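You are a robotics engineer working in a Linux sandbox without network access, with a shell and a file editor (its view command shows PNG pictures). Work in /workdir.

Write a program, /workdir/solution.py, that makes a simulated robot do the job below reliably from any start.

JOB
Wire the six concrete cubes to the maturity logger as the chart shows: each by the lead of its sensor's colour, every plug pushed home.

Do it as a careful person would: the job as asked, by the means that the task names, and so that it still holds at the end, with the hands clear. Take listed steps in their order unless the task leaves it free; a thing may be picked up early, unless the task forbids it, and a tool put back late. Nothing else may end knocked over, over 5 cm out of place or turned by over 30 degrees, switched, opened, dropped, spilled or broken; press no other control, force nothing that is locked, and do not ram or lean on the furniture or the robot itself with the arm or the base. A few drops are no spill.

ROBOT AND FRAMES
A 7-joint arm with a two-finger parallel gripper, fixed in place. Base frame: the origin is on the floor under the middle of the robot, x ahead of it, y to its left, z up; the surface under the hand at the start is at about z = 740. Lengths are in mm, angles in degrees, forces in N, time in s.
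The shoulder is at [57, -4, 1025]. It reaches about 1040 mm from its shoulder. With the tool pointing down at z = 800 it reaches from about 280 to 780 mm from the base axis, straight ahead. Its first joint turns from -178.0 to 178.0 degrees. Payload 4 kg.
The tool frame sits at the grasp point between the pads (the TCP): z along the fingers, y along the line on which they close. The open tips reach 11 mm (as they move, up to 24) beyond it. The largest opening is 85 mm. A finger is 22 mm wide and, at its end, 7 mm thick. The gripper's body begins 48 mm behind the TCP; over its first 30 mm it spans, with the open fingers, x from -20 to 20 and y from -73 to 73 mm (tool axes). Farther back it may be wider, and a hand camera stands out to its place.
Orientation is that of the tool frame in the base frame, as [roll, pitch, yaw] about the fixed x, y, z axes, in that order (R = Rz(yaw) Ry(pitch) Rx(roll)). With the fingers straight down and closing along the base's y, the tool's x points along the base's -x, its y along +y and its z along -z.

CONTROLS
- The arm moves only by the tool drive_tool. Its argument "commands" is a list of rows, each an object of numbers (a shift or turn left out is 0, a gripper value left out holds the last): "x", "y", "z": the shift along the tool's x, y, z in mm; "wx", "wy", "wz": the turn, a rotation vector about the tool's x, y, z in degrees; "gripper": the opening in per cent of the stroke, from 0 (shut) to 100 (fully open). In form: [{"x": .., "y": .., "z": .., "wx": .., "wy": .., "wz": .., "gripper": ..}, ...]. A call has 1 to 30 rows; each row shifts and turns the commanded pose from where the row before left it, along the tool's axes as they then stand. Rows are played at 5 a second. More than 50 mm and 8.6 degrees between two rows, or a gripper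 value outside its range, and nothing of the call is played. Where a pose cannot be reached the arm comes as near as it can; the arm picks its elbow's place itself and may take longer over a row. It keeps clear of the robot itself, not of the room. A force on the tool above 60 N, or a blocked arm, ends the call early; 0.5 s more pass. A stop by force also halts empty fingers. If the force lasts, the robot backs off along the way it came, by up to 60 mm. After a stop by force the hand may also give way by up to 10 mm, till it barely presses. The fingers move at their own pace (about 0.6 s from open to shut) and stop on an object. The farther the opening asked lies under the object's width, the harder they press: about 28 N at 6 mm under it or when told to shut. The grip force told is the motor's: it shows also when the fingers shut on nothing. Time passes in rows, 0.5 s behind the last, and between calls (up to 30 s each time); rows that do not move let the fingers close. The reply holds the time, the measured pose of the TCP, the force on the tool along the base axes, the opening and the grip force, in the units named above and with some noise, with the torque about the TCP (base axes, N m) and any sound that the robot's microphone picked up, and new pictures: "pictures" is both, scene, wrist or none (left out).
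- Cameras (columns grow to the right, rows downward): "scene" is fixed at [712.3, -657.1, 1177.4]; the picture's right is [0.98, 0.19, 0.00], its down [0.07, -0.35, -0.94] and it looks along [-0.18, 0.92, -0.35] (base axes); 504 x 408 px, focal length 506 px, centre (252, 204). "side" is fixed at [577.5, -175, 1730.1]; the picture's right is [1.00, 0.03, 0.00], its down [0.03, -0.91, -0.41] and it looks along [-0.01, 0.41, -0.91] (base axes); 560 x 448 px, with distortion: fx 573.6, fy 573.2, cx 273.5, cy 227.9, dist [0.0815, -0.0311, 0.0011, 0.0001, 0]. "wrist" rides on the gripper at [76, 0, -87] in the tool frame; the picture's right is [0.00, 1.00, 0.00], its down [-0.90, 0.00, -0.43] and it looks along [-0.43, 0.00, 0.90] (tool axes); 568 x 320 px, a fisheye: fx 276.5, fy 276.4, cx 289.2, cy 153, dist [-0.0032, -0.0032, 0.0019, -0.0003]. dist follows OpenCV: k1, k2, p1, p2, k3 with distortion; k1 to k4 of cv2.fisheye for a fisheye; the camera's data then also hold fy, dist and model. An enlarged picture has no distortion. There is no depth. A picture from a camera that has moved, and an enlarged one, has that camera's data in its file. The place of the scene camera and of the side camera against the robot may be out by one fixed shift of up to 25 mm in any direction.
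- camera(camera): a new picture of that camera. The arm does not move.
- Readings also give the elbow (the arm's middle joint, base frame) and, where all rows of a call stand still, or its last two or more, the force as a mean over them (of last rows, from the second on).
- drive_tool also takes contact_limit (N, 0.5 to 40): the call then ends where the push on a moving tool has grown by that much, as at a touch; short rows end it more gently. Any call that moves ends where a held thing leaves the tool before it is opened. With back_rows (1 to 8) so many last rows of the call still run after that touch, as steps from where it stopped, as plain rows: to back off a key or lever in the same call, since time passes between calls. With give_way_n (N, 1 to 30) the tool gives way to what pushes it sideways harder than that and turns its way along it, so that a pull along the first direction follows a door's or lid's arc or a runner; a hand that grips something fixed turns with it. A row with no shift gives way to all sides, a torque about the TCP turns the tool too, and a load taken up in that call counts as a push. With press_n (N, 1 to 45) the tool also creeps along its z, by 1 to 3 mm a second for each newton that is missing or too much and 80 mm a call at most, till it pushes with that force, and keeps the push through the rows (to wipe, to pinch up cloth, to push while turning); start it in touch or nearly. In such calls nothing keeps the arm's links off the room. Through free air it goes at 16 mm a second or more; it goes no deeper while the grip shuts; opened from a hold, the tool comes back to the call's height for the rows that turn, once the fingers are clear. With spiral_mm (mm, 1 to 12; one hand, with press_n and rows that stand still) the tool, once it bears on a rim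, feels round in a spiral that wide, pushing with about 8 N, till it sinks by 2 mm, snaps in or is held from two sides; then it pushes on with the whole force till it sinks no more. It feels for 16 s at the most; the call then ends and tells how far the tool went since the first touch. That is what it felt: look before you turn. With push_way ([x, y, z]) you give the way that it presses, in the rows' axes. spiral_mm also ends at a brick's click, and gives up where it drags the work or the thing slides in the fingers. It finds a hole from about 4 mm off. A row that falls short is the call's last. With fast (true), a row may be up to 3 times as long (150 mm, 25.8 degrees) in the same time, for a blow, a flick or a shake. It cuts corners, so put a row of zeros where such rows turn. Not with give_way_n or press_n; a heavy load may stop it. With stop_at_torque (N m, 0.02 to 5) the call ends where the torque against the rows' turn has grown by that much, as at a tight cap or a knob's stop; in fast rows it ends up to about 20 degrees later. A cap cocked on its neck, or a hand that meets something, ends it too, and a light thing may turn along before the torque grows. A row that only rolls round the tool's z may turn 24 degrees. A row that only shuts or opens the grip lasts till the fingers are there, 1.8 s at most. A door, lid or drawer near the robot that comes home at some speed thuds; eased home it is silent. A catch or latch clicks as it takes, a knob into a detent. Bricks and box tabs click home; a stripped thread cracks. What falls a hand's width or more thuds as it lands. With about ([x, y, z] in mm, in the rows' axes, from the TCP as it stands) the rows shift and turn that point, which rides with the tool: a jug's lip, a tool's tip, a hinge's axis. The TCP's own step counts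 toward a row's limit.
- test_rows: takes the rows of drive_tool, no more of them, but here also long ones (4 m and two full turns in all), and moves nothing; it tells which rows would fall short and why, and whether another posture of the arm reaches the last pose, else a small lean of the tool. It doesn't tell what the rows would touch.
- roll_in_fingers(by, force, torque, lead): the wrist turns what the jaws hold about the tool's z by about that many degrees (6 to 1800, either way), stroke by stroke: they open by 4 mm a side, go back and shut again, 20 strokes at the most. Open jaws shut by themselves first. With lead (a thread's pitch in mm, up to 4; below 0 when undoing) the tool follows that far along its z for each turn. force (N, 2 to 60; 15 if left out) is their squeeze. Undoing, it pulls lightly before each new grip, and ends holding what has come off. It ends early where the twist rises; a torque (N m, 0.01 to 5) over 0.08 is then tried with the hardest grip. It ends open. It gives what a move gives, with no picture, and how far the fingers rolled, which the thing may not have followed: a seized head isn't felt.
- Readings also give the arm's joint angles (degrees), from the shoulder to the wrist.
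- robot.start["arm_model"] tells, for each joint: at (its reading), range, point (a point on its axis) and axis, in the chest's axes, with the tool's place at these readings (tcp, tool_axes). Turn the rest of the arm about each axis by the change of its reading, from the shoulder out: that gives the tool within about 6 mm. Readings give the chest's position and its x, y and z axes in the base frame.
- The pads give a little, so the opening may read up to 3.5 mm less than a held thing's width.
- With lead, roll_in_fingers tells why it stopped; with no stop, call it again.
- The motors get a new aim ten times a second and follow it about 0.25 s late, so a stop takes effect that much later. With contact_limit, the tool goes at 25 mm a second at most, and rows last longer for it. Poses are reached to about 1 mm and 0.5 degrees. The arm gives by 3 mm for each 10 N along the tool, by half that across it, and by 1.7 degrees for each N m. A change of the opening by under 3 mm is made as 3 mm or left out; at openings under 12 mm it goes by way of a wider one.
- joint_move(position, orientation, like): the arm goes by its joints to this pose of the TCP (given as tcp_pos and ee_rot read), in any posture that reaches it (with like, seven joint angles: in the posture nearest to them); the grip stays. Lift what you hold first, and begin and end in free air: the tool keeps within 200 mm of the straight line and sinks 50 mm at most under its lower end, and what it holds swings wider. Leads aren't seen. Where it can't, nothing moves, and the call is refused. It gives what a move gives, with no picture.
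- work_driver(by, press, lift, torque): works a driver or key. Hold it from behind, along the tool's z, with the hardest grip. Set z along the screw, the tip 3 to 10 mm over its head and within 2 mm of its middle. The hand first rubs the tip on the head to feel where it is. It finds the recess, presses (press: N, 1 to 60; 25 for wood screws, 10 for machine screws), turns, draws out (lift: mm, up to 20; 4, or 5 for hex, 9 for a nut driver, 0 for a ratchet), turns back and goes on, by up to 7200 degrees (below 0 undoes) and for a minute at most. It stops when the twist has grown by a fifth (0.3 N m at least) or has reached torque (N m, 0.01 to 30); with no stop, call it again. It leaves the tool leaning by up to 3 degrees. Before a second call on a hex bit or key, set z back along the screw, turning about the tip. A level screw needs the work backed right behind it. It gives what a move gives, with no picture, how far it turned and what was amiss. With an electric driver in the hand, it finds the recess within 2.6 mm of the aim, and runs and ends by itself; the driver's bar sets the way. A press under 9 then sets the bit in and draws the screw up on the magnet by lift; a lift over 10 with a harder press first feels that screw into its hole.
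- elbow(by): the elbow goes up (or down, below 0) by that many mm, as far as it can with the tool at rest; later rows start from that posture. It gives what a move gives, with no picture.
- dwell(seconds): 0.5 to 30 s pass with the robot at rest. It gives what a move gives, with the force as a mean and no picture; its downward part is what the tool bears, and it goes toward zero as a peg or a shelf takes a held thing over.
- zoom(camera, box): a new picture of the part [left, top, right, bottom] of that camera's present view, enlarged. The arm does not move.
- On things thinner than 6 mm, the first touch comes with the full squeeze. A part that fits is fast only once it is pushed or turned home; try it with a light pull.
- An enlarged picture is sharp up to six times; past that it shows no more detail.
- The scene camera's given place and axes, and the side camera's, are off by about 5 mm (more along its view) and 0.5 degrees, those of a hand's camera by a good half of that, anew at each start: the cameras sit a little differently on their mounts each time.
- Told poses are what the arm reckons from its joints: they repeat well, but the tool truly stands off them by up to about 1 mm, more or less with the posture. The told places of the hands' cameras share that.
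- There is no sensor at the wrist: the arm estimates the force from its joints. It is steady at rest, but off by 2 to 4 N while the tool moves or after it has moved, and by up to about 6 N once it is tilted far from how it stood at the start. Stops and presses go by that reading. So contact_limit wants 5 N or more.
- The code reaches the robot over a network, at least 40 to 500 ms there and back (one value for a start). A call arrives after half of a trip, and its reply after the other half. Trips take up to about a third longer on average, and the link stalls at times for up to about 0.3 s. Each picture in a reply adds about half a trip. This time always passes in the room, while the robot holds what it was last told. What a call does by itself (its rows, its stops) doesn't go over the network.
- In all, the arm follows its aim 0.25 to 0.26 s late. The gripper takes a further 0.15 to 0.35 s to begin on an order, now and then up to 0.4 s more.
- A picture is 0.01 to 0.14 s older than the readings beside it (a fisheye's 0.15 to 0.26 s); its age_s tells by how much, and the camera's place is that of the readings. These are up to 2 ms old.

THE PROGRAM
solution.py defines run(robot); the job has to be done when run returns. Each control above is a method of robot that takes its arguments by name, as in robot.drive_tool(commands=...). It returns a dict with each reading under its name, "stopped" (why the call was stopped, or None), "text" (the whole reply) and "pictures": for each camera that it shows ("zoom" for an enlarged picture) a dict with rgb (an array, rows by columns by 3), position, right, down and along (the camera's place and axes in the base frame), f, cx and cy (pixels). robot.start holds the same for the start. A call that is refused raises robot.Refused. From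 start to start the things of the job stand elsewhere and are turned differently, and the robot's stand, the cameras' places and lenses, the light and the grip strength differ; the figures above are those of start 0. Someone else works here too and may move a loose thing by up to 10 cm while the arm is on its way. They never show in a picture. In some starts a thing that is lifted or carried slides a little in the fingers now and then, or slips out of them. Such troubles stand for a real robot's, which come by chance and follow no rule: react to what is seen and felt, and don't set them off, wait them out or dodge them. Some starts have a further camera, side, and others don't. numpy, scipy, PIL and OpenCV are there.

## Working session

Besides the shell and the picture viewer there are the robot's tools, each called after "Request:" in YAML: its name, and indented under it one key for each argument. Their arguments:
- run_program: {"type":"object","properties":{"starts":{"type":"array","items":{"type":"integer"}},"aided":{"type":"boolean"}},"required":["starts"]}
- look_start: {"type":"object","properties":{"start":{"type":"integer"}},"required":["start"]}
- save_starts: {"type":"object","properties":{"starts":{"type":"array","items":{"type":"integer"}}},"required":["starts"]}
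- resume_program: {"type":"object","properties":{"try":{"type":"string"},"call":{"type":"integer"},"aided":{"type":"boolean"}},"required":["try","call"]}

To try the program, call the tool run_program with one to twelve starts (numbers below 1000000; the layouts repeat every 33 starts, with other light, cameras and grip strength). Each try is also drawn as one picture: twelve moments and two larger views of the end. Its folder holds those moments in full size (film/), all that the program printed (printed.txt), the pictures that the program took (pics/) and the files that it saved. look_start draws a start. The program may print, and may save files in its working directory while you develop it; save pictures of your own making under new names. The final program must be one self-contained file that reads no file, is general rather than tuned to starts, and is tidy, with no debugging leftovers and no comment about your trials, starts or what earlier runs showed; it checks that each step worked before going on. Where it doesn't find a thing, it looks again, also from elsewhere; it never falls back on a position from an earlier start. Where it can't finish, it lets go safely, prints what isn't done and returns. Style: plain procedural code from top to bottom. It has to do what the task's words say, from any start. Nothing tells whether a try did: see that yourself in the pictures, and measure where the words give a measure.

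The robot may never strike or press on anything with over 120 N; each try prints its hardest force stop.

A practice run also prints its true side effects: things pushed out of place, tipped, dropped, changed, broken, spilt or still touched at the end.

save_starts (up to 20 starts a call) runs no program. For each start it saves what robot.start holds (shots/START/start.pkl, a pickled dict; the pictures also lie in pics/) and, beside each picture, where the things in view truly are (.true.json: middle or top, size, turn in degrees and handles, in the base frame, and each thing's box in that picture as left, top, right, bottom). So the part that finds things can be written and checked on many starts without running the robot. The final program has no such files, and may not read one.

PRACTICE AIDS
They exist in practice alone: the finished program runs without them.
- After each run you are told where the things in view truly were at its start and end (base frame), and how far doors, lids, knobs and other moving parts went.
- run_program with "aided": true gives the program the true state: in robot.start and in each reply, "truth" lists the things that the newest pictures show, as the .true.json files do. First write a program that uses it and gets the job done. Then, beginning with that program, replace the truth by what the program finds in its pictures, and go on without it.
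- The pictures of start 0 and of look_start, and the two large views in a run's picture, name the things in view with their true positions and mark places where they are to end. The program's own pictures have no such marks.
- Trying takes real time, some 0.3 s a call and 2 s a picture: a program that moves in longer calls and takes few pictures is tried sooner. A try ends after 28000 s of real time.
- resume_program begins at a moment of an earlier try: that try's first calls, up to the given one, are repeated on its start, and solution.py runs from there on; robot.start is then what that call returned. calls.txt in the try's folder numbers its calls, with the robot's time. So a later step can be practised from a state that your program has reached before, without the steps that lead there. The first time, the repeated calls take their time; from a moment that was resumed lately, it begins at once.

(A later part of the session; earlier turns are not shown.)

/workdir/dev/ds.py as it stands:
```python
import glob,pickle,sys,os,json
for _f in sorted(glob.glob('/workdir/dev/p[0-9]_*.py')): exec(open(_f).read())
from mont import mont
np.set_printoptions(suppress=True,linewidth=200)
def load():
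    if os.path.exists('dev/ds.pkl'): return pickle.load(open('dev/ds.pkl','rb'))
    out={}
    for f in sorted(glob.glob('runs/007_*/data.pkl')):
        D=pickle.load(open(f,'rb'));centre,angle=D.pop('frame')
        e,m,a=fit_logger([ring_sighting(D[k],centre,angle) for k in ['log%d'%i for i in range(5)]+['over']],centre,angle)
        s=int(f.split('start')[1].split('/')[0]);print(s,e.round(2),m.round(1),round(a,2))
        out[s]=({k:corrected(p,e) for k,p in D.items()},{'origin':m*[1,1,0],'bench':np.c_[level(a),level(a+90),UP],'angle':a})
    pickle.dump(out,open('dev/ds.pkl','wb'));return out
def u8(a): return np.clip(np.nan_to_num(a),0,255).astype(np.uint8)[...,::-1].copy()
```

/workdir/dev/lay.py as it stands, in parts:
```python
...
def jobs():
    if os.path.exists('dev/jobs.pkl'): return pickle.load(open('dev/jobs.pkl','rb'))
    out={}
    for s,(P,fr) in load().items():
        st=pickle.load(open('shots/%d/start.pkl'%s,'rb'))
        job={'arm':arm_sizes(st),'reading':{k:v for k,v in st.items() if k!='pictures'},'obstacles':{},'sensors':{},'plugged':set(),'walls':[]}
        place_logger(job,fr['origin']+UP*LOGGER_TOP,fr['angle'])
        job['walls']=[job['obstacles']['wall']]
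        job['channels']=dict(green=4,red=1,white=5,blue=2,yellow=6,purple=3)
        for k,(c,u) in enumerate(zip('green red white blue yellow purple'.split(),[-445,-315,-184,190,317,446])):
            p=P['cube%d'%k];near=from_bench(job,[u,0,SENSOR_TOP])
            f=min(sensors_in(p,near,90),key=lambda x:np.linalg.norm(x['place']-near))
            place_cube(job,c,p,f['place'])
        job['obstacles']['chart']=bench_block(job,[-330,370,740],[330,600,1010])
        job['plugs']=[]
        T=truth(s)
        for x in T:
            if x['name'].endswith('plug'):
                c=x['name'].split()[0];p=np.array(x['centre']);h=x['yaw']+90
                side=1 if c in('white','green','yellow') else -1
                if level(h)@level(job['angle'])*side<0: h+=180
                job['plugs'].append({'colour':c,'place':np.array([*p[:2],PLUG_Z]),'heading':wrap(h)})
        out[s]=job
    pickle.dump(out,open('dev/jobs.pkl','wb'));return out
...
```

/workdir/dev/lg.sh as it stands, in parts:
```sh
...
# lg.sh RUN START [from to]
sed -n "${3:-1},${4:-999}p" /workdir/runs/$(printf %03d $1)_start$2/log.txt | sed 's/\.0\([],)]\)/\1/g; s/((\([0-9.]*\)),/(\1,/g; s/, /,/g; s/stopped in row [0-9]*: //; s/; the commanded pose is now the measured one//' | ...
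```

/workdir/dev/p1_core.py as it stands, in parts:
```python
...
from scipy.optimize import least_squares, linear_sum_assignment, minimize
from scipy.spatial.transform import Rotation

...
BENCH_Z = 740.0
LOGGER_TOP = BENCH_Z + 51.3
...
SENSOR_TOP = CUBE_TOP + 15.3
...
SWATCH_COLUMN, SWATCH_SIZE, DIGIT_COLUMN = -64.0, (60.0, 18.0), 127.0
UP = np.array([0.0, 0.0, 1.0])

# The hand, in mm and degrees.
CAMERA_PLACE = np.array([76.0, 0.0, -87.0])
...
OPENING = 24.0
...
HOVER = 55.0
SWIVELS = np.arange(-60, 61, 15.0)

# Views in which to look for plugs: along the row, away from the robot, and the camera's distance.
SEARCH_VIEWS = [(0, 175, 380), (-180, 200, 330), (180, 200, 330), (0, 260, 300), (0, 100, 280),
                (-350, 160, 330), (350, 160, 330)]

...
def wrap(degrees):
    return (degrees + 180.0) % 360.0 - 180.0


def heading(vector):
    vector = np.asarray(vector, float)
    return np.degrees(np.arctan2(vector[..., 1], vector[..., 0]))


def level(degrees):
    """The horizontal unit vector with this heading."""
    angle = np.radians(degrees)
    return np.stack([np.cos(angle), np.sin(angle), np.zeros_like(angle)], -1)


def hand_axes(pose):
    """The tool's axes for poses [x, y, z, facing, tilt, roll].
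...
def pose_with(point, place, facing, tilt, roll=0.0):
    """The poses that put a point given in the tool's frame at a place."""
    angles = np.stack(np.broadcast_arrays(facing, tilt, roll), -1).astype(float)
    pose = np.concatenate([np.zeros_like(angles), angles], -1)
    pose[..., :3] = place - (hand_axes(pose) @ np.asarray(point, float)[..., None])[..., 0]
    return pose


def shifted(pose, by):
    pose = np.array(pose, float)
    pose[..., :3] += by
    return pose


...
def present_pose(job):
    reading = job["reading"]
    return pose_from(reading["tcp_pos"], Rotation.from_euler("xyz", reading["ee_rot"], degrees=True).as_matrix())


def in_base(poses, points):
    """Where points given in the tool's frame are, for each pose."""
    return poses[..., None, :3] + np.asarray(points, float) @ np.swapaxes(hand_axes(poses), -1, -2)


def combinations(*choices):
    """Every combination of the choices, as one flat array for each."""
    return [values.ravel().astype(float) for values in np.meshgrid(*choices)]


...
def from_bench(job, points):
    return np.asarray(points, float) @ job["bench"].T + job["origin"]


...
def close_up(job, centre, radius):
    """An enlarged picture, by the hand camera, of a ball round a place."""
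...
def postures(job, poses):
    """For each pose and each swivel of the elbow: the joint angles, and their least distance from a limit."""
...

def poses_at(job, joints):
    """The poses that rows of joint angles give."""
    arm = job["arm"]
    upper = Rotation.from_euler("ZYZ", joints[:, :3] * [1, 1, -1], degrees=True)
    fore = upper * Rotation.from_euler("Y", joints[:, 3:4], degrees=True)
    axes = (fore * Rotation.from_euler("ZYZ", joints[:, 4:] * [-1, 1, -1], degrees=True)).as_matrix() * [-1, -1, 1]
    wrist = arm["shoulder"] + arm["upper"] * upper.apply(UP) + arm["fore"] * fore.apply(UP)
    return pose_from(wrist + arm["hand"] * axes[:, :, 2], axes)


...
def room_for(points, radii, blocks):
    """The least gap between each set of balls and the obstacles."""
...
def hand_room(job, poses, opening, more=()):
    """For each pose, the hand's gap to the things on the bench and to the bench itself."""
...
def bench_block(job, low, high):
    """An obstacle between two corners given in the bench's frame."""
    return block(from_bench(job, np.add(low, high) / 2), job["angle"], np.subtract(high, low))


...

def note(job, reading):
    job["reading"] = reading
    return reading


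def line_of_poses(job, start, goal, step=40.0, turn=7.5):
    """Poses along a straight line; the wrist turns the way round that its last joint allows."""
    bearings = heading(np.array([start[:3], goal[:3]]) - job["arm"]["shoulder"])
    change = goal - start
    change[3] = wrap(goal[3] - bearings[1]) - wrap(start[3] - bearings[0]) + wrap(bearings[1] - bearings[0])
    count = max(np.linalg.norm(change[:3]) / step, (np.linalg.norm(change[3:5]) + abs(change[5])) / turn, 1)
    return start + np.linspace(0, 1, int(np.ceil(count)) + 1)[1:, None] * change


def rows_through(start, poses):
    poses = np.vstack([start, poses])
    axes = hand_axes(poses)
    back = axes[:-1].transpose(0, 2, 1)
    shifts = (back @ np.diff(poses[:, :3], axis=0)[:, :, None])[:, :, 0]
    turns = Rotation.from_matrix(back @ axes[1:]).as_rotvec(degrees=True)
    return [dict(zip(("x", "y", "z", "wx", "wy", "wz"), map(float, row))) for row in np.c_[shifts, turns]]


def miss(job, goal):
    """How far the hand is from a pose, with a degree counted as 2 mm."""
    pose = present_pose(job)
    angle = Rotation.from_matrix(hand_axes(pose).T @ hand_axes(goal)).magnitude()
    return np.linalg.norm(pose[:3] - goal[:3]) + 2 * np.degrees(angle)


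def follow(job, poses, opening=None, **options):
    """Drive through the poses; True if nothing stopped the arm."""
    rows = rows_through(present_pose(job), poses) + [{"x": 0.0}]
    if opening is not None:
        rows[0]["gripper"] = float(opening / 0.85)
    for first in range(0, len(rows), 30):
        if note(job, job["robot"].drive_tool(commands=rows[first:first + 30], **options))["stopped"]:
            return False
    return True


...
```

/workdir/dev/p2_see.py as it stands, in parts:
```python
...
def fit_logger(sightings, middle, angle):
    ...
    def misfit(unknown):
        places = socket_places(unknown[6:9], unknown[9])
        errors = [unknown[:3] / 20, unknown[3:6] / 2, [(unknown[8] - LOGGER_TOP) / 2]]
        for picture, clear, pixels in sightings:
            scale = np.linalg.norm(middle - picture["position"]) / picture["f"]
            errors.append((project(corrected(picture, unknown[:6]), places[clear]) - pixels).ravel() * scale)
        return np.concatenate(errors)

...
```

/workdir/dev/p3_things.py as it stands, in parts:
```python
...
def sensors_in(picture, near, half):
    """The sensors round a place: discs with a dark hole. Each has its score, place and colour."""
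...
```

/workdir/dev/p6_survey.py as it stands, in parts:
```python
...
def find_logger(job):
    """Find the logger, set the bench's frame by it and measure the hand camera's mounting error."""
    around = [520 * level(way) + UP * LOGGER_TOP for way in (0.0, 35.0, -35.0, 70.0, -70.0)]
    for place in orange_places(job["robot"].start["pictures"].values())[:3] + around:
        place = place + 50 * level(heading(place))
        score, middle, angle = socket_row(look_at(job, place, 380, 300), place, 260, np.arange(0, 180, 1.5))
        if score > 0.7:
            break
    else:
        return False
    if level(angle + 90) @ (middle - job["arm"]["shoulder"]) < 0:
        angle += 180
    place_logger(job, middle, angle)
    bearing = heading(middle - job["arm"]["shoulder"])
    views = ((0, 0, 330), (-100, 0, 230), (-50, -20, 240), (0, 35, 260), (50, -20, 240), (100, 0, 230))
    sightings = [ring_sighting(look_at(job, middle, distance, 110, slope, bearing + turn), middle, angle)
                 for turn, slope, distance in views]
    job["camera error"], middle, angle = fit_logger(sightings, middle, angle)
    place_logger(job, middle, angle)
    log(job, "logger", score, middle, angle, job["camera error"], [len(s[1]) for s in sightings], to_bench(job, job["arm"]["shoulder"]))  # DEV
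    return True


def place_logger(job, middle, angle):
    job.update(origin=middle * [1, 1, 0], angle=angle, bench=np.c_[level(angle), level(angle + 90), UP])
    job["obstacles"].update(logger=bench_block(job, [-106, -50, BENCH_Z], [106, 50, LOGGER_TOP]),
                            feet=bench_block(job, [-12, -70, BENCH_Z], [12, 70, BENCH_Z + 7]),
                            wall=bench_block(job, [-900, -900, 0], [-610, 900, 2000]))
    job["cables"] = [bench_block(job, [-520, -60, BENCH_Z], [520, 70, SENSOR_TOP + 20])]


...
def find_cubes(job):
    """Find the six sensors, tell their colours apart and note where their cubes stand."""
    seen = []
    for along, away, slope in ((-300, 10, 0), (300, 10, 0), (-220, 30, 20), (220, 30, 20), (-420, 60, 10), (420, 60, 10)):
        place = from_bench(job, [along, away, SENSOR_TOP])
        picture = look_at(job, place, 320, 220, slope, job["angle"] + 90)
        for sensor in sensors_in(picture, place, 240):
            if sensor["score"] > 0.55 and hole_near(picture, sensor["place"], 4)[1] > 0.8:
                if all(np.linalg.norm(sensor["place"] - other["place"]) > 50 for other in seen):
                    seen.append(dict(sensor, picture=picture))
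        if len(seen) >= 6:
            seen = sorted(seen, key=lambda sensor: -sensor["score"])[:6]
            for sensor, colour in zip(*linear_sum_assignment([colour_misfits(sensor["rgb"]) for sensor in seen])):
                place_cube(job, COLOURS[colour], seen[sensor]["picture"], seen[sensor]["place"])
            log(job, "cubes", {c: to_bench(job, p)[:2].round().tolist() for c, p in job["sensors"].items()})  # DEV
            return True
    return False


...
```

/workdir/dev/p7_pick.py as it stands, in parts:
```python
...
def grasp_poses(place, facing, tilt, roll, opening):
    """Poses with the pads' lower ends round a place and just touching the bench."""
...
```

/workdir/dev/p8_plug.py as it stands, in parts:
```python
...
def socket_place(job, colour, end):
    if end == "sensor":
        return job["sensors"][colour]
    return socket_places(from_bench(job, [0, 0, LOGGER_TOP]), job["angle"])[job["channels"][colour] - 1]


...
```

```bash
cd /workdir; python3 - <<'E'
s=open('dev/lay.py').read()
s=s.replace("""p=P['cube%d'%k];near=from_bench(job,[u,0,SENSOR_TOP])
            f=min(sensors_in(p,near,90),key=lambda x:np.linalg.norm(x['place']-near))
""","""p=P['row%d'%(k>2)];near=from_bench(job,[u,0,SENSOR_TOP])
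            f=min(sensors_in(p,near,90) or [{'place':near}],key=lambda x:np.linalg.norm(x['place']-near))
""")
open('dev/lay.py','w').write(s)
E
python3 dev/lay.py | sed 's/, /,/g;s/'"'"'//g'
```

```text
0 [-275. -378.] {g: [-436,31],r: [-315,10],w: [-188,53],b: [192,15],y: [322,-18],p: [447,34]}
    [(b,122,90,-162),(b,113,124,-163),(g,-14,187,-9),(g,-8,223,-8),(r,151,253,156),(r,171,282,157),(w,-69,93,9),(w,-75,128,9),(y,-132,237,-25),(y,-116,268,-25)]
1 [-125. -478.] {g: [-445,4],r: [-315,11],w: [-184,-4],b: [176,-23],y: [313,-23],p: [437,30]}
    [(b,137,73,-162),(b,140,112,-155),(g,10,208,-4),(g,17,243,1),(r,-5,125,175),(r,-2,161,175),(w,-102,102,-29),(w,-93,137,-32),(y,-104,264,-21),(y,-92,296,-4)]
11 [-230. -376.] {g: [-436,9],r: [-311,-1],w: [-174,10],b: [183,33],y: [313,13],p: [450,2]}
    [(b,78,85,168),(b,85,119,168),(g,-11,236,-13),(g,-3,270,-13),(r,155,247,174),(r,146,286,169),(w,7,127,-16),(w,16,161,-16),(y,-91,249,-21),(y,-78,282,-21)]
13 [-221. -261.] {g: [-450,10],r: [-319,-8],w: [-188,15],b: [194,30],y: [316,9],p: [446,37]}
    [(b,122,100,177),(b,123,135,177),(g,-6,205,-1),(g,-5,240,-1),(r,81,253,164),(r,99,282,166),(w,14,131,30),(w,-4,161,30),(y,-155,228,-13),(y,-147,259,17)]
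15 [-370. -310.] {g: [-441,25],r: [-315,12],w: [-189,-8],b: [177,-12],y: [297,38],p: [445,-10]}
    [(b,135,91,157),(b,148,124,157),(g,3,116,21),(g,-10,149,21),(r,46,245,-168),(r,39,279,-168),(w,-83,94,-1),(w,-83,129,0),(y,-119,253,0),(y,-119,288,0)]
18 [-177. -479.] {g: [-444,42],r: [-314,-9],w: [-176,-23],b: [182,-15],y: [320,-9],p: [444,-10]}
    [(b,96,91,-170),(b,90,126,-170),(g,-5,205,19),(g,-45,237,-2),(r,142,257,174),(r,140,292,161),(w,-44,125,4),(w,-36,161,-4),(y,-131,252,-17),(y,-119,284,-17)]
19 [-260. -370.] {g: [-442,5],r: [-313,15],w: [-176,15],b: [188,13],y: [316,43],p: [441,12]}
    [(b,120,92,-155),(b,114,127,-159),(g,9,204,10),(g,5,238,14),(r,17,126,-147),(r,-1,156,-150),(w,-90,85,-20),(w,-83,123,-18),(y,-89,249,0),(y,-89,284,0)]
2 [-219. -312.] {g: [-449,6],r: [-320,23],w: [-184,4],b: [193,-14],y: [317,-15],p: [440,13]}
    [(b,80,83,173),(b,84,118,173),(g,-82,174,4),(g,-97,203,0),(r,25,274,153),(r,42,304,145),(w,7,141,9),(w,2,176,9),(y,-73,251,9),(y,-84,280,20)]
4 [-370. -310.] {g: [-440,23],r: [-312,33],w: [-180,35],b: [183,12],y: [313,-16],p: [434,4]}
    [(b,25,91,170),(b,30,125,170),(g,-158,122,-2),(g,-187,155,-5),(r,16,213,160),(r,28,246,160),(w,-108,163,-2),(w,-76,197,0),(y,-154,250,24),(y,-156,293,25)]
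6 [-228. -378.] {g: [-444,10],r: [-314,8],w: [-179,3],b: [185,-3],y: [312,-19],p: [449,19]}
    [(b,121,85,152),(b,137,116,154),(g,-157,167,8),(g,-164,203,16),(r,0,169,173),(r,4,205,173),(w,-88,126,-22),(w,-74,158,-22),(y,-73,208,13),(y,-75,245,11)]
7 [-221. -260.] {g: [-440,-4],r: [-301,2],w: [-188,13],b: [172,40],y: [293,8],p: [435,-3]}
    [(b,58,104,175),(b,61,139,175),(g,-12,139,11),(g,-19,174,11),(r,39,260,178),(r,59,291,-179),(w,-148,83,-1),(w,-147,122,0),(y,-78,236,-2),(y,-76,271,-3)]
```

```bash
cd /workdir; cat > dev/t2.py <<'E'
from lay import *
def sp(job,poses): return postures(job,poses)
for s,job in jobs().items():
    out=[]
    for p in sorted(job['plugs'],key=lambda p:p['colour']):
        turn=np.array([0,-8,8,-16,16.])
        poses=grasp_poses(p['place']-9*level(p['heading']),p['heading']+turn,50,0,OPENING)
        J,S=postures(job,poses);S=np.minimum(S,postures(job,shifted(poses,55*UP))[1]);room=hand_room(job,poses,OPENING)
        c=np.abs(turn)[:,None]+0.1*np.abs(SWIVELS)+3*np.maximum(12-S,0)+1000*((S<3)|(room<4)[:,None])
        i,k=np.unravel_index(c.argmin(),c.shape)
        tag=p['colour'][0]
        if c.min()>=1000: out.append(tag+(':R' if S.max()<3 else ':room'));continue
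        q0=postures(job,shifted(poses[i],120*UP))[0][0,k]
        hole=socket_place(job,p['colour'],'logger')
        f=job['angle']-90+np.arange(-15,16,5.)
        ins=pose_with([0,0,0],hole+UP*45,f,-40)
        J2,S2=postures(job,shifted(ins,60*UP));S2=np.minimum(S2,postures(job,shifted(ins,-15*UP))[1])
        c2=0.3*np.abs(f-job['angle']+90)[:,None]+0.1*np.abs(SWIVELS)+3*np.maximum(12-S2,0)+1000*(S2<3)+0.1*np.linalg.norm(J2-q0,axis=-1)
        a,b=np.unravel_index(c2.argmin(),c2.shape)
        P=poses_at(job,np.linspace(q0,J2[a,b],30))
        net=wrap(np.diff(P[:,3])).sum()
        line=np.linspace(P[0,:3],P[-1,:3],200);bulge=np.linalg.norm(P[:,None,:3]-line,axis=-1).min(1).max()
        out.append('%s:%d>%d n%d b%d s%d'%(tag,SWIVELS[k],SWIVELS[b],net,bulge,S2[a,b]))
    print(s,' | '.join(out))
E
python3 dev/t2.py
```

```text
0 b:R | b:R | g:0>0 n-80 b140 s18 | g:0>0 n-81 b127 s18 | r:R | r:R | w:room | w:room | y:0>0 n-72 b89 s25 | y:0>0 n-80 b94 s25
1 b:R | b:R | g:0>-15 n-93 b176 s13 | g:0>-15 n-99 b168 s13 | r:0>0 n-258 b188 s10 | r:0>0 n-242 b138 s10 | w:0>-15 n-68 b129 s16 | w:0>-15 n-73 b133 s16 | y:R | y:R
11 b:room | b:room | g:0>0 n-71 b114 s14 | g:0>0 n-79 b109 s14 | r:R | r:R | w:0>0 n-73 b157 s16 | w:0>0 n-73 b145 s16 | y:0>0 n-84 b111 s21 | y:room
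13 b:room | b:room | g:0>0 n-73 b122 s10 | g:0>0 n-73 b107 s10 | r:0>0 n-239 b58 s-7 | r:0>0 n-225 b50 s-7 | w:room | w:60>60 n-102 b116 s11 | y:0>0 n-76 b101 s12 | y:0>0 n-107 b143 s12
15 b:R | b:R | g:room | g:15>60 n-111 b116 s13 | r:R | r:R | w:0>0 n-80 b158 s31 | w:0>0 n-89 b167 s31 | y:0>0 n-89 b126 s33 | y:0>0 n-89 b116 s33
18 b:R | b:R | g:0>0 n-109 b152 s11 | g:0>0 n-95 b143 s11 | r:R | r:R | w:0>0 n-94 b163 s13 | w:0>0 n-85 b145 s13 | y:R | y:R
19 b:R | b:R | g:0>0 n-100 b140 s15 | g:0>0 n-104 b130 s15 | r:R | r:R | w:0>0 n-53 b107 s20 | w:0>0 n-71 b137 s20 | y:0>0 n-90 b122 s25 | y:0>0 n-90 b109 s25
2 b:room | b:0>0 n-248 b73 s1 | g:0>0 n-79 b148 s12 | g:0>0 n-75 b130 s12 | r:0>0 n-228 b47 s-3 | r:0>0 n-220 b44 s-3 | w:0>0 n-94 b177 s12 | w:0>0 n-94 b161 s12 | y:0>0 n-99 b142 s14 | y:0>0 n-110 b140 s14
4 b:room | b:room | g:room | g:0>0 n-84 b142 s29 | r:0>0 n-234 b48 s12 | r:R | w:0>0 n-87 b152 s31 | w:0>0 n-89 b147 s31 | y:0>0 n-114 b146 s33 | y:0>0 n-115 b132 s33
6 b:room | b:room | g:0>0 n-93 b154 s13 | g:0>0 n-101 b151 s13 | r:0>0 n-248 b86 s5 | r:0>0 n-240 b75 s5 | w:0>0 n-67 b128 s16 | w:0>0 n-67 b124 s16 | y:0>0 n-103 b151 s21 | y:0>0 n-101 b136 s21
7 b:room | b:room | g:-30>0 n-78 b133 s10 | g:-30>0 n-86 b128 s10 | r:0>0 n-245 b58 s-7 | r:0>0 n-239 b66 s-7 | w:room | w:-15>0 n-79 b128 s12 | y:0>0 n-87 b134 s12 | y:0>0 n-86 b120 s12
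```

```bash
cd /workdir; cat > dev/t3.py <<'E'
from lay import *
Js=jobs()
for s in (1,6,13,15):
    job=Js[s]
    for c,e in (('red','logger'),('purple','logger'),('blue','sensor'),('purple','sensor'),('red','sensor'),('green','sensor')):
        hole=socket_place(job,c,e)
        J,S=postures(job,pose_with([0,0,0],hole+UP*45,job['angle']-90,-40))
        print(s,c,e,'q4',J[0,0,3].round(),' '.join('%d/%d/%d(%d)'%(*j[4:],x) for j,x in zip(J[0,::2],S[0,::2])))
E
python3 dev/t3.py
```

```text
1 red logger q4 137.0 -121/68/-69(7) -133/44/-47(7) -168/29/-3(6) 143/36/52(7) 124/58/80(7)
1 purple logger q4 134.0 -117/75/-62(11) -123/49/-45(11) -150/27/-10(11) 150/27/57(11) 124/48/92(11)
1 blue sensor q4 114.0 -100/86/-62(30) -90/58/-59(31) -76/30/-63(20) 0/9/-132(0) 76/30/160(14)
1 purple sensor q4 56.0 -99/84/-86(32) -73/68/-87(40) -43/54/-96(40) -6/47/-115(37) 32/51/-135(39)
1 red sensor q4 123.0 -98/37/-124(7) -105/8/-109(-1) 98/20/54(10) 99/49/61(22) 103/78/68(22)
1 green sensor q4 108.0 -72/31/-165(3) -2/12/134(2) 71/30/70(20) 89/57/63(37) 101/84/66(32)
6 red logger q4 146.0 -109/88/-39(-1) -117/61/-27(-1) -138/37/-3(-1) 170/28/50(-1) 129/44/94(-1)
6 purple logger q4 138.0 -106/90/-39(6) -108/61/-30(6) -119/34/-13(6) -177/15/48(-2) 120/32/115(6)
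6 blue sensor q4 103.0 -95/93/-54(23) -81/67/-55(41) -61/42/-65(32) -14/25/-103(15) 46/33/-156(18)
6 purple sensor q4 28.0 -98/89/-92(12) -69/80/-93(12) -39/74/-98(12) -8/71/-105(12) 22/72/-114(12)
6 red sensor q4 147.0 -110/47/-91(-11) -140/22/-61(-1) 137/23/20(-1) 109/48/48(-1) 100/77/56(-1)
6 green sensor q4 133.0 -94/30/-133(-15) -150/1/-74(-8) 94/29/43(11) 94/58/47(11) 96/88/50(11)
13 red logger q4 161.0 -87/95/2(-16) -104/70/4(-16) -127/47/17(-16) -169/33/51(-16) 140/40/92(-16)
13 purple logger q4 150.0 -88/97/-8(-4) -95/68/-7(-4) -106/39/0(-4) -149/15/38(-4) 119/25/126(-4)
13 blue sensor q4 108.0 -90/99/-43(17) -77/72/-46(36) -58/47/-57(36) -18/29/-92(19) 38/34/-143(24)
13 purple sensor q4 44.0 -97/95/-77(21) -70/83/-78(28) -41/72/-85(28) -10/66/-98(28) 22/68/-111(28)
13 red sensor q4 161.0 -116/24/-94(-16) 154/14/-17(-16) 102/35/20(-16) 85/60/22(-16) 70/85/16(-16)
13 green sensor q4 141.0 -73/22/-165(4) 53/10/64(0) 79/38/35(4) 81/68/29(4) 80/97/25(4)
15 red logger q4 132.0 -96/96/-28(12) -94/66/-25(12) -92/36/-22(12) -95/7/-17(-2) 92/22/157(12)
15 purple logger q4 121.0 -97/96/-34(20) -89/67/-32(24) -79/38/-36(24) -39/12/-70(2) 67/23/-171(3)
15 blue sensor q4 80.0 -94/98/-58(18) -73/76/-60(40) -48/57/-71(47) -12/46/-95(36) 27/49/-125(39)
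15 purple sensor q4 0.0 -99/91/-100(-15) -69/91/-100(-15) -39/91/-100(-15) -9/91/-100(-15) 20/91/-100(-15)
15 red sensor q4 158.0 -94/75/-46(-12) -110/49/-39(-12) -145/27/-12(-12) 145/27/48(-12) 110/48/75(-12)
15 green sensor q4 155.0 -111/46/-82(-42) -147/24/-51(-10) 138/26/16(-9) 108/50/40(-9) 94/78/47(-9)
```

```bash
cd /workdir; for s in 2 13; do echo == $s; grep -v -E "hole|touch depth|near|laid|facing" runs/008_start$s/log.txt | sed 's/\.0\([],)]\)/\1/g; s/, /,/g; s/ rest.*//; s/press \([^ ]*\) .*/press \1/' | cut -c1-130 | sed -n 4,52p; done
```

```text
== 2
88 #11 white logger [((0.97),[5,142],10,(0,[0,50,0])),((0.96),[-0,177],9,(0,[0,50,0]))]
108 #12  take True touch 0.63 width 12.50
130 #16  press snap
142 #18 white sensor [((0.96),[0,181],19,(0,[0,50,0]))]
163 #19  take True touch 0.23 width 11.70
184 #23  press snap
197 #25 blue logger [((0.98),[78,84],174,(78,[160,50,-7])),((0.97),[82,119],174,(1,[0,50,0]))]
218 #26  take True touch 0.93 width 12.50
244 #30  press None
247 #31  spot [40,170,746] turn 0.00 cost 5.23
279 #32 blue logger [((0.99),[68,75],-153,(77,[0,40,7])),((0.99),[45,170],158,(0,[0,50,0]))]
300 #33  take True touch 0.83 width 11.70
326 #37  press None
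329 #38  spot [-20,170,746] turn 0.00 cost 5.16
360 #39 blue logger [((0.99),[-10,166],72,(50,[0,10,0])),((0.99),[73,63],-158,None)]
376 #40  take False touch 1.04 width 12.50
376 #40  spot [-20,230,746] turn -45.00 cost 14.26
395 #41 blue logger [((0.99),[73,63],-158,None),((0.98),[-20,229],23,(0,[0,50,0]))]
416 #42  take True touch 0.43 width 12.50
438 #46  press snap
449 #48 blue sensor [((0.97),[80,89],3,(71,[-170,40,7]))]
471 #49  take False touch 0.72 width 11.70
471 #49  spot [80,150,746] turn -15.00 cost 7.90
494 #50 blue sensor [((0.99),[81,157],12,(0,[0,50,0]))]
514 #51  take True touch 0.53 width 11.70
536 #55  press None
539 #56  spot [60,190,746] turn 0.00 cost 3.26
566 #57 blue sensor [((0.99),[51,191],21,(0,[0,50,0]))]
587 #58  take True touch 0.53 width 11.70
608 #62  press snap
622 #64 yellow logger [((0.68),[-84,278],16,(0,[0,50,0]))]
642 #65  take True touch 0.43 width 11.70
663 #69  press snap
676 #71 yellow sensor [((0.69),[-75,301],53,(0,[0,50,0]))]
697 #72  take True touch 0.73 width 11.70
719 #76  press None
722 #77  spot [-40,270,746] turn -30.00 cost 9.90
749 #78 yellow sensor [((0.61),[-46,271],24,(0,[0,50,0]))]
770 #79  take True touch 0.43 width 12.50
792 #83  press snap
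807 #85 red logger [((0.98),[44,307],162,(8,[-8,50,0])),((0.96),[25,277],154,(0,[0,50,0]))]
826 #86  take True touch 1.03 width 11.70
849 #90  press snap
862 #92 red sensor [((0.98),[41,319],114,(0,[0,50,0]))]
881 #93  take True touch 1.13 width 11.70
902 #97  press snap
916 #99 purple logger [((0.98),[119,203],159,(0,[0,50,0])),((0.95),[146,154],152,(0,[0,50,0]))]
936 #100  take True touch 1.13 width 11.70
963 #104  press None
== 13
89 #11 white logger [((0.94),[19,132],30,(50,[0,10,0])),((0.93),[0,163],31,(50,[0,10,0]))]
106 #12  take False touch 1.34 width 12.00
106 #12  spot [20,290,746] turn -15.00 cost 15.67
124 #13 white logger [((0.95),[16,290],29,(0,[0,50,0])),((0.93),[1,163],29,(50,[0,10,0]))]
146 #14  take True touch 0.53 width 11.50
169 #18  press snap
181 #20 white sensor [((0.95),[-13,145],-147,(0,[0,50,0]))]
202 #21  take True touch 0.23 width 12.50
225 #25  press snap
239 #27 blue logger [((0.94),[128,137],178,(50,[-180,10,0])),((0.91),[127,102],175,(56,[-180,20,-7]))]
257 #28  take False touch 1.34 width 12.50
257 #28  spot [20,150,746] turn 0.00 cost 8.59
276 #29 blue logger [((0.99),[22,154],-179,(0,[0,50,0])),((0.88),[125,98],161,(54,[170,30,0]))]
298 #30  take True touch 0.13 width 11.50
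325 #34  press snap
337 #36 blue sensor [((0.86),[113,63],-154,(131,[160,0,-21]))]
353 #38 blue sensor [((0.86),[113,63],-154,(131,[-20,0,21]))]
383 #40  take False touch -0.84 width 3.10
401 #41 blue sensor [((0.58),[123,65],-179,(148,[-180,10,-21]))]
418 #43 blue sensor [((0.62),[120,62],-159,(163,[140,10,-21]))]
437 #45 blue sensor [((0.58),[123,65],-179,(152,[-180,10,-21]))]
454 #47 blue sensor [((0.63),[120,62],-160,(167,[140,20,-21]))]
473 #49 blue sensor [((0.61),[120,62],-159,(165,[140,10,-21]))]
491 #51 blue sensor [((0.57),[124,65],-179,(151,[-180,10,-21]))]
508 #53 red logger [((0.96),[85,254],169,(8,[-8,50,0])),((0.96),[103,282],167,(11,[-8,50,0]))]
528 #54  take True touch 0.33 width 11.50
556 #58  press snap
568 #60 red sensor [((0.99),[99,303],137,(7,[0,50,0]))]
587 #61  take True touch 0.53 width 11.50
608 #65  press snap
622 #67 yellow logger [((0.75),[-143,261],2,(69,[170,10,0])),((0.74),[-151,230],-13,(63,[0,10,0]))]
643 #68  take False touch 2.84 width 11.50
643 #68  spot [-200,170,746] turn 0.00 cost 6.40
664 #69 yellow logger [((0.75),[-144,262],7,(65,[-180,10,0])),((0.72),[-199,168],-1,(4,[0,50,0]))]
685 #70  take True touch 0.43 width 11.30
707 #74  press None
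710 #75  spot [-200,210,746] turn 0.00 cost 3.21
737 #76 yellow logger [((0.85),[-65,231],55,(61,[170,20,0])),((0.78),[-202,220],-50,(8,[0,50,0]))]
759 #77  take True touch 0.33 width 12.00
781 #81  press snap
794 #83 yellow sensor [((0.83),[-79,220],47,(58,[170,10,0]))]
816 #84  take False touch 0.83 width 11.50
816 #84  spot [-80,270,746] turn -15.00 cost 6.86
838 #85 yellow sensor [((0.86),[-80,272],34,(56,[170,20,0]))]
878 #87  take True touch 0.63 width 11.50
899 #91  press snap
913 #93 purple logger [((0.98),[92,204],175,(0,[0,50,0])),((0.92),[93,173],178,(0,[0,50,0]))]
933 #94  take True touch 0.33 width 12.50
974 #98  press None
```

```bash
cd /workdir; python3 - <<'E'
s=open('dev/p1_core.py').read()

a=s.index('def poses_at(job, joints):')
s=s[:a]+'''def spare_at(job, poses, heights=(0.0,)):
    """For each pose and swivel, the least distance from a limit while the hand rises by these heights."""
    spares = [postures(job, shifted(poses, UP * height))[1] for height in heights]
    return np.minimum(np.min(spares, 0), 20) - 0.06 * np.abs(SWIVELS)


'''+s[a:]

a=s.index('def note(job, reading):'); 
s=s[:a]+'''def note(job, reading):
    job["reading"] = reading
    job["clicks"] += str(reading.get("heard")).count("snap")
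    return reading


def line_of_poses(start, goal, step):
    change = goal - start
    change[3] = wrap(change[3])
    count = max(np.linalg.norm(change[:3]) / step, (np.linalg.norm(change[3:5]) + abs(change[5])) / 7.5, 1)
    return start + np.linspace(0, 1, int(np.ceil(count)) + 1)[1:, None] * change


def rows_through(start, poses):
    poses = np.vstack([start, poses])
    axes = hand_axes(poses)
    back = axes[:-1].transpose(0, 2, 1)
    shifts = (back @ np.diff(poses[:, :3], axis=0)[:, :, None])[:, :, 0]
    turns = Rotation.from_matrix(back @ axes[1:]).as_rotvec(degrees=True)
    return [dict(zip(("x", "y", "z", "wx", "wy", "wz"), map(float, row))) for row in np.c_[shifts, turns]]


def miss(job, goal):
    """How far the hand is from poses, with a degree counted as 2 mm."""
    pose = present_pose(job)
    angle = Rotation.from_matrix(hand_axes(pose).T @ hand_axes(goal)).magnitude()
    return np.linalg.norm(pose[:3] - goal[..., :3], axis=-1) + 2 * np.degrees(angle)


def go(job, *goals, opening=None, step=40.0, **options):
    """Drive in straight lines through poses; True if nothing stopped the arm."""
    starts = [present_pose(job), *goals]
    rows = rows_through(starts[0], np.vstack([line_of_poses(*ends, step) for ends in zip(starts, goals)])) + [{"x": 0.0}]
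    if opening is not None:
        rows[0]["gripper"] = float(opening / 0.85)
    for first in range(0, len(rows), 30):
        if note(job, job["robot"].drive_tool(commands=rows[first:first + 30], **options))["stopped"]:
            return False
    return True


def set_fingers(job, opening):
    rows = [{"gripper": float(opening / 0.85)}, {"x": 0.0}, {"x": 0.0}]
    return note(job, job["robot"].drive_tool(commands=rows))["gripper_width"]


def route(job, goal, turn, least_height, onward):
    """The cheapest way over everything to above a goal, with the hand turning by so much: its cost and joint angles.

    Each stage of the way may be raised, tilted or moved in or out, and may have any swivel of the elbow.
    """
    start = present_pose(job)
    change = goal - start
    change[3] = turn
    count = int(max(np.linalg.norm(change[:2]) / 45, np.abs(change[3:]).max() / 14)) + 3
    lift, tilt, outward = combinations([0, 35, 70, 110, 160, 220], [0, -20, 20, -40, 40], [0, -50, 50])
    stages = start + np.linspace(0, 1, count)[:, None, None] * change + np.zeros((len(lift), 6))
    stages[..., 2] = np.maximum(stages[..., 2], least_height + lift)
    stages[..., 4] += tilt
    stages[..., :3] += outward[:, None] * level(heading(stages[..., :3] - job["arm"]["shoulder"]))
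    joints, spare = (part.reshape(count, len(lift), *part.shape[1:]) for part in postures(job, stages.reshape(-1, 6)))
    room = room_for(in_base(stages.reshape(-1, 6), ROUGH_HAND[:, :3]), ROUGH_HAND[:, 3],
                    [*job["obstacles"].values(), *job["cables"], BENCH]).reshape(count, -1)
    aside = 0.04 * np.abs(tilt) + 0.03 * np.abs(outward)
    costs = np.maximum(20 - room, 0) + 0.015 * lift + aside
    costs[[0, -1]] += 20 * aside
    spare[-1] = np.minimum(spare[-1], spare_at(job, goal, [0, -onward]))
    costs = costs[..., None] + 0.01 * np.abs(SWIVELS) + np.maximum(7 - spare, 0) + 200 * np.maximum(2 - spare, 0)
    costs[-1] += np.maximum(14 - spare[-1], 0)

    joints = joints.reshape(count, -1, 7)
    total, before, choices = np.zeros(1), np.array([job["reading"]["joint angles"]]), []
    for stage, cost in zip(joints, costs.reshape(count, -1)):
        sums = total[:, None] + cdist(before, stage, "sqeuclidean") / 400
        choices.append(sums.argmin(0))
        total, before = sums.min(0) + cost, stage
    way, index = [], total.argmin()
    for stage, choice in zip(joints[::-1], choices[::-1]):
        way.append(stage[index])
        index = choice[index]
    return total.min(), np.array([job["reading"]["joint angles"], *way[::-1]])


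def corners_of(job, way):
    """As few of a way's postures as keep the hand near it when the joints move evenly from one to the next."""
    way = np.vstack([np.linspace(one, other, int(np.abs(other - one).max() / 40) + 2)[:-1]
                     for one, other in zip(way, way[1:])] + [way[-1:]])
    places, first, corners = poses_at(job, way)[:, :3], 0, []
    while first < len(way) - 1:
        for last in range(len(way) - 1, first, -1):
            passed = poses_at(job, np.linspace(way[first], way[last], 30))[:, :3]
            planned = np.vstack(np.linspace(places[first:last], places[first + 1:last + 1], 6))
            gaps = cdist(passed, planned)
            if max(gaps.min(0).max(), gaps.min(1).max()) < 22 and np.abs(way[last] - way[first]).max() < 130:
                break
        corners.append(way[last])
        first = last
    return corners


def travel(job, goal, least_height=830.0, onward=0.0):
    """Go up, over and down to a pose from which the hand is to go so far on down; True if it got there."""
    turn = wrap(goal[3] - present_pose(job)[3])
    cost, way = route(job, goal, turn, least_height, onward)
    if cost > 90 and abs(turn) > 20:
        other_cost, other_way = route(job, goal, turn - 360 * np.sign(turn), least_height, onward)
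        way = other_way if other_cost + 40 < cost else way
    corners = corners_of(job, way)
    log(job, "  way", cost, "n", len(corners), "turn", wrap(np.diff(poses_at(job, way)[:, 3])).sum(), "top", poses_at(job, way)[:, 2].max(), "q", way[-1].round())  # DEV
    for joints in corners:
        pose = poses_at(job, joints[None])[0]
        angles = Rotation.from_matrix(hand_axes(pose)).as_euler("xyz", degrees=True)
        try:
            reading = note(job, job["robot"].joint_move(position=pose[:3].tolist(), orientation=angles.tolist(), like=joints.tolist()))
        except job["robot"].Refused as refusal:
            log(job, "  REFUSED", refusal, pose, joints)  # DEV
            continue
        if np.abs(reading["joint angles"] - joints).max() > 25: log(job, "  OFF", np.round(reading["joint angles"]), joints.round())  # DEV
        if reading["stopped"]:
            log(job, "  STOPPED", reading["stopped"], pose)  # DEV
            return False
    if np.linalg.norm(present_pose(job)[:2] - goal[:2]) > 90:
        return False
    return (miss(job, goal) < 2 or go(job, goal)) and miss(job, goal) < 8


def look_at(job, target, distance, radius, slope=0.0, facing=None):
    """A picture of a place from about this distance and slope off the vertical."""
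    facing = heading(target - job["arm"]["shoulder"]) if facing is None else facing
    turn, lean, farther = combinations(np.arange(-90, 91, 15), np.arange(-30, 46, 5), [0, 40, 80, 140])
    aim = CAMERA_PLACE + (distance + farther)[:, None] * [-np.sin(np.radians(18)), 0, np.cos(np.radians(18))]
    poses = pose_with(aim, target, facing + turn, slope + lean + 18)
    cost = np.abs(lean) + 0.1 * np.abs(turn) + 0.15 * farther + 20 * np.maximum(6 - spare_at(job, poses).max(1), 0)
    cost += 5 * np.maximum(30 - hand_room(job, poses, 85, job["cables"]), 0)
    if miss(job, poses[cost.argmin()]) > 5:
        travel(job, poses[cost.argmin()])
    if job["reading"]["gripper_width"] < 80:
        set_fingers(job, 85)
    return close_up(job, target, radius)
'''
s=s.replace('from scipy.spatial.transform import Rotation','from scipy.spatial.distance import cdist\nfrom scipy.spatial.transform import Rotation')
s=s.replace('SWIVELS = np.arange(-60, 61, 15.0)\n','''SWIVELS = np.arange(-60, 61, 15.0)
ROUGH_HAND = np.array([(10, 0, 22, 22), (0, 25, 0, 24), (0, -25, 0, 24), (0, 48, -50, 26), (0, -48, -50, 26), (0, 0, -60, 35),
                       (-35, 0, -88, 26), (78, 0, -88, 22), (58, 0, -150, 40), (0, 0, -125, 44), (0, 0, -185, 44),
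                       (0, 0, -245, 44), (0, 0, -310, 60)], float)  # balls [x, y, z, radius] that cover the hand
''')
s=s.replace('UP = np.array([0.0, 0.0, 1.0])\n','UP = np.array([0.0, 0.0, 1.0])\nBENCH = (UP * BENCH_Z / 2, np.eye(3), np.array([2000.0, 2000.0, BENCH_Z / 2]))\n')
open('dev/p1_core.py','w').write(s)

s=open('dev/p6_survey.py').read()
s=s.replace('''                            feet=bench_block(job, [-12, -70, BENCH_Z], [12, 70, BENCH_Z + 7]),
                            wall=bench_block(job, [-900, -900, 0], [-610, 900, 2000]))
''','''                            feet=bench_block(job, [-12, -70, BENCH_Z], [12, 70, BENCH_Z + 7]),
                            wall=bench_block(job, [-900, -900, 0], [-610, 900, 2000]))
    job["walls"] = [job["obstacles"]["wall"]]
''')
s=s.replace('''job["cables"] = [bench_block(job, [-520, -60, BENCH_Z], [520, 70, SENSOR_TOP + 20])]''','''job["obstacles"]["cubes"] = bench_block(job, [-520, -60, BENCH_Z], [520, 70, SENSOR_TOP])''')
s=s.replace('''            log(job, "cubes"''','''            del job["obstacles"]["cubes"]
            log(job, "cubes"''')
s=s.replace("((0, 0, 330), (-100, 0, 230), (-50, -20, 240), (0, 35, 260), (50, -20, 240), (100, 0, 230))","((0, 0, 330), (-100, 0, 230), (-50, -20, 240), (0, 35, 260), (50, -20, 240), (100, 0, 230))")
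open('dev/p6_survey.py','w').write(s)
s=open('dev/p2_see.py').read()
s=s.replace("[(unknown[8] - LOGGER_TOP) / 2]]","[(unknown[8] - LOGGER_TOP) * 4]]")
open('dev/p2_see.py','w').write(s)
E
cat > dev/t4.py <<'E'
from lay import *
import time
def log(*a): pass
Js=jobs()
def setq(job,pose):
    J,S=postures(job,pose);k=spare_at(job,pose)[0].argmax()
    job['reading']={'tcp_pos':pose[:3],'ee_rot':Rotation.from_matrix(hand_axes(pose)).as_euler('xyz',degrees=True),'joint angles':J[0,k],'gripper_width':12}
for s in (1,2,6,13,15):
    job=Js[s];job['cables']=[];job['obstacles'].pop('cubes',0)
    for c,e,at,h in (('red','logger',(0,220),170),('purple','logger',(0,180),175),('white','logger',(-50,150),0),('purple','sensor',(0,200),160),('red','sensor',(0,250),130),('green','sensor',(-50,200),10),('yellow','sensor',(-80,250),10)):
        hole=socket_place(job,c,e)
        p0=shifted(grasp_poses(from_bench(job,[*at,746]),np.array([job['angle']+h]),50,0,24)[0],40*UP)
        if spare_at(job,p0).max()<2: print(s,c,e,'no pick');continue
        setq(job,p0)
        f=job['angle']+np.arange(-180,180,5.);P=pose_with([0,0,0],hole+UP*75,f,-40)
        sp=spare_at(job,P,[0,-45]).max(1);room=hand_room(job,shifted(P,-45*UP),20)
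        cost=0.15*np.abs(wrap(f-heading(hole-from_bench(job,[0,400,0]))))+2*np.maximum(8-sp,0)+1000*((sp<2)|(room<0))
        g=P[cost.argmin()];turn=wrap(g[3]-p0[3]);t=time.time();o=[]
        for tn in (turn,turn-360*np.sign(turn)):
            cs,way=route(job,g,tn,880,45);W=poses_at(job,way)
            o.append('turn %d cost %d n%d/%d top %d jump %d'%(tn,cs,len(corners_of(job,way)),len(way),W[:,2].max(),np.abs(np.diff(way,axis=0)).max()))
        print(s,c,e,'facing',int(wrap(g[3]-job['angle'])),'|',' | '.join(o),'%.1fs'%(time.time()-t))
E
python3 dev/t4.py
```

```text
1 red logger no pick
1 purple logger no pick
1 white logger facing -85 | turn -85 cost 11 n4/10 top 1040 jump 14 | turn 275 cost 32 n5/23 top 880 jump 24 0.3s
1 purple sensor facing -75 | turn 125 cost 201 n11/14 top 989 jump 201 | turn -235 cost 33 n9/20 top 930 jump 24 0.3s
1 red sensor facing -130 | turn 100 cost 6 n4/12 top 930 jump 15 | turn -260 cost 184 n8/22 top 930 jump 165 0.3s
1 green sensor facing -120 | turn -130 cost 195 n8/13 top 950 jump 181 | turn 230 cost 34 n7/20 top 930 jump 27 0.3s
1 yellow sensor facing -55 | turn -65 cost 4 n3/14 top 930 jump 7 | turn 295 cost 199 n11/25 top 950 jump 167 0.4s
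2 red logger facing -55 | turn 135 cost 108 n2/13 top 880 jump 24 | turn -225 cost 23 n3/20 top 915 jump 28 0.3s
2 purple logger facing -70 | turn 115 cost 154 n5/12 top 880 jump 153 | turn -245 cost 22 n4/21 top 915 jump 29 0.3s
2 white logger facing -85 | turn -85 cost 13 n5/10 top 990 jump 18 | turn 275 cost 185 n12/23 top 915 jump 148 0.3s
2 purple sensor facing -80 | turn 120 cost 203 n10/14 top 989 jump 194 | turn -240 cost 33 n8/21 top 949 jump 23 0.3s
2 red sensor facing -130 | turn 100 cost 11 n4/12 top 930 jump 14 | turn -260 cost 183 n8/22 top 989 jump 163 0.3s
2 green sensor facing -120 | turn -130 cost 176 n8/13 top 950 jump 163 | turn 230 cost 46 n5/20 top 950 jump 30 0.3s
2 yellow sensor facing -55 | turn -65 cost 6 n3/14 top 930 jump 9 | turn 295 cost 202 n8/25 top 950 jump 177 0.3s
6 red logger no pick
6 purple logger facing -85 | turn 100 cost 30 n5/11 top 880 jump 23 | turn -260 cost 27 n4/22 top 949 jump 28 0.2s
6 white logger facing -85 | turn -85 cost 10 n4/10 top 989 jump 18 | turn 275 cost 52 n6/23 top 915 jump 32 0.3s
6 purple sensor facing -90 | turn 110 cost 207 n8/14 top 949 jump 202 | turn -250 cost 41 n8/21 top 930 jump 24 0.4s
6 red sensor facing -130 | turn 100 cost 9 n4/12 top 930 jump 15 | turn -260 cost 186 n11/22 top 989 jump 175 0.3s
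6 green sensor facing -120 | turn -130 cost 180 n7/13 top 950 jump 170 | turn 230 cost 38 n7/20 top 930 jump 31 0.3s
6 yellow sensor facing -55 | turn -65 cost 6 n3/14 top 930 jump 8 | turn 295 cost 204 n10/25 top 950 jump 168 0.4s
13 red logger facing -50 | turn 140 cost 142 n6/14 top 880 jump 156 | turn -220 cost 23 n4/19 top 880 jump 30 0.3s
13 purple logger facing -65 | turn 120 cost 142 n6/12 top 880 jump 151 | turn -240 cost 20 n4/21 top 880 jump 29 0.3s
13 white logger facing -85 | turn -85 cost 18 n4/10 top 949 jump 16 | turn 275 cost 185 n10/23 top 915 jump 149 0.3s
13 purple sensor facing -85 | turn 115 cost 194 n10/14 top 949 jump 179 | turn -245 cost 27 n8/21 top 930 jump 24 0.3s
13 red sensor facing -140 | turn 90 cost 15 n4/13 top 930 jump 16 | turn -270 cost 179 n9/23 top 989 jump 176 0.4s
13 green sensor facing -120 | turn -130 cost 171 n8/13 top 950 jump 162 | turn 230 cost 48 n5/20 top 930 jump 29 0.3s
13 yellow sensor facing -50 | turn -60 cost 10 n4/14 top 930 jump 11 | turn 300 cost 204 n10/25 top 949 jump 173 0.3s
15 red logger no pick
15 purple logger no pick
15 white logger facing -85 | turn -85 cost 10 n4/10 top 915 jump 19 | turn 275 cost 186 n9/23 top 915 jump 160 0.3s
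15 purple sensor no pick
15 red sensor facing -155 | turn 75 cost 16 n4/12 top 930 jump 16 | turn -285 cost 192 n11/24 top 950 jump 184 0.3s
15 green sensor facing -120 | turn -130 cost 202 n7/13 top 990 jump 196 | turn 230 cost 65 n7/20 top 990 jump 35 0.3s
15 yellow sensor facing -85 | turn -95 cost 9 n3/13 top 930 jump 15 | turn 265 cost 218 n10/22 top 950 jump 174 0.3s
```

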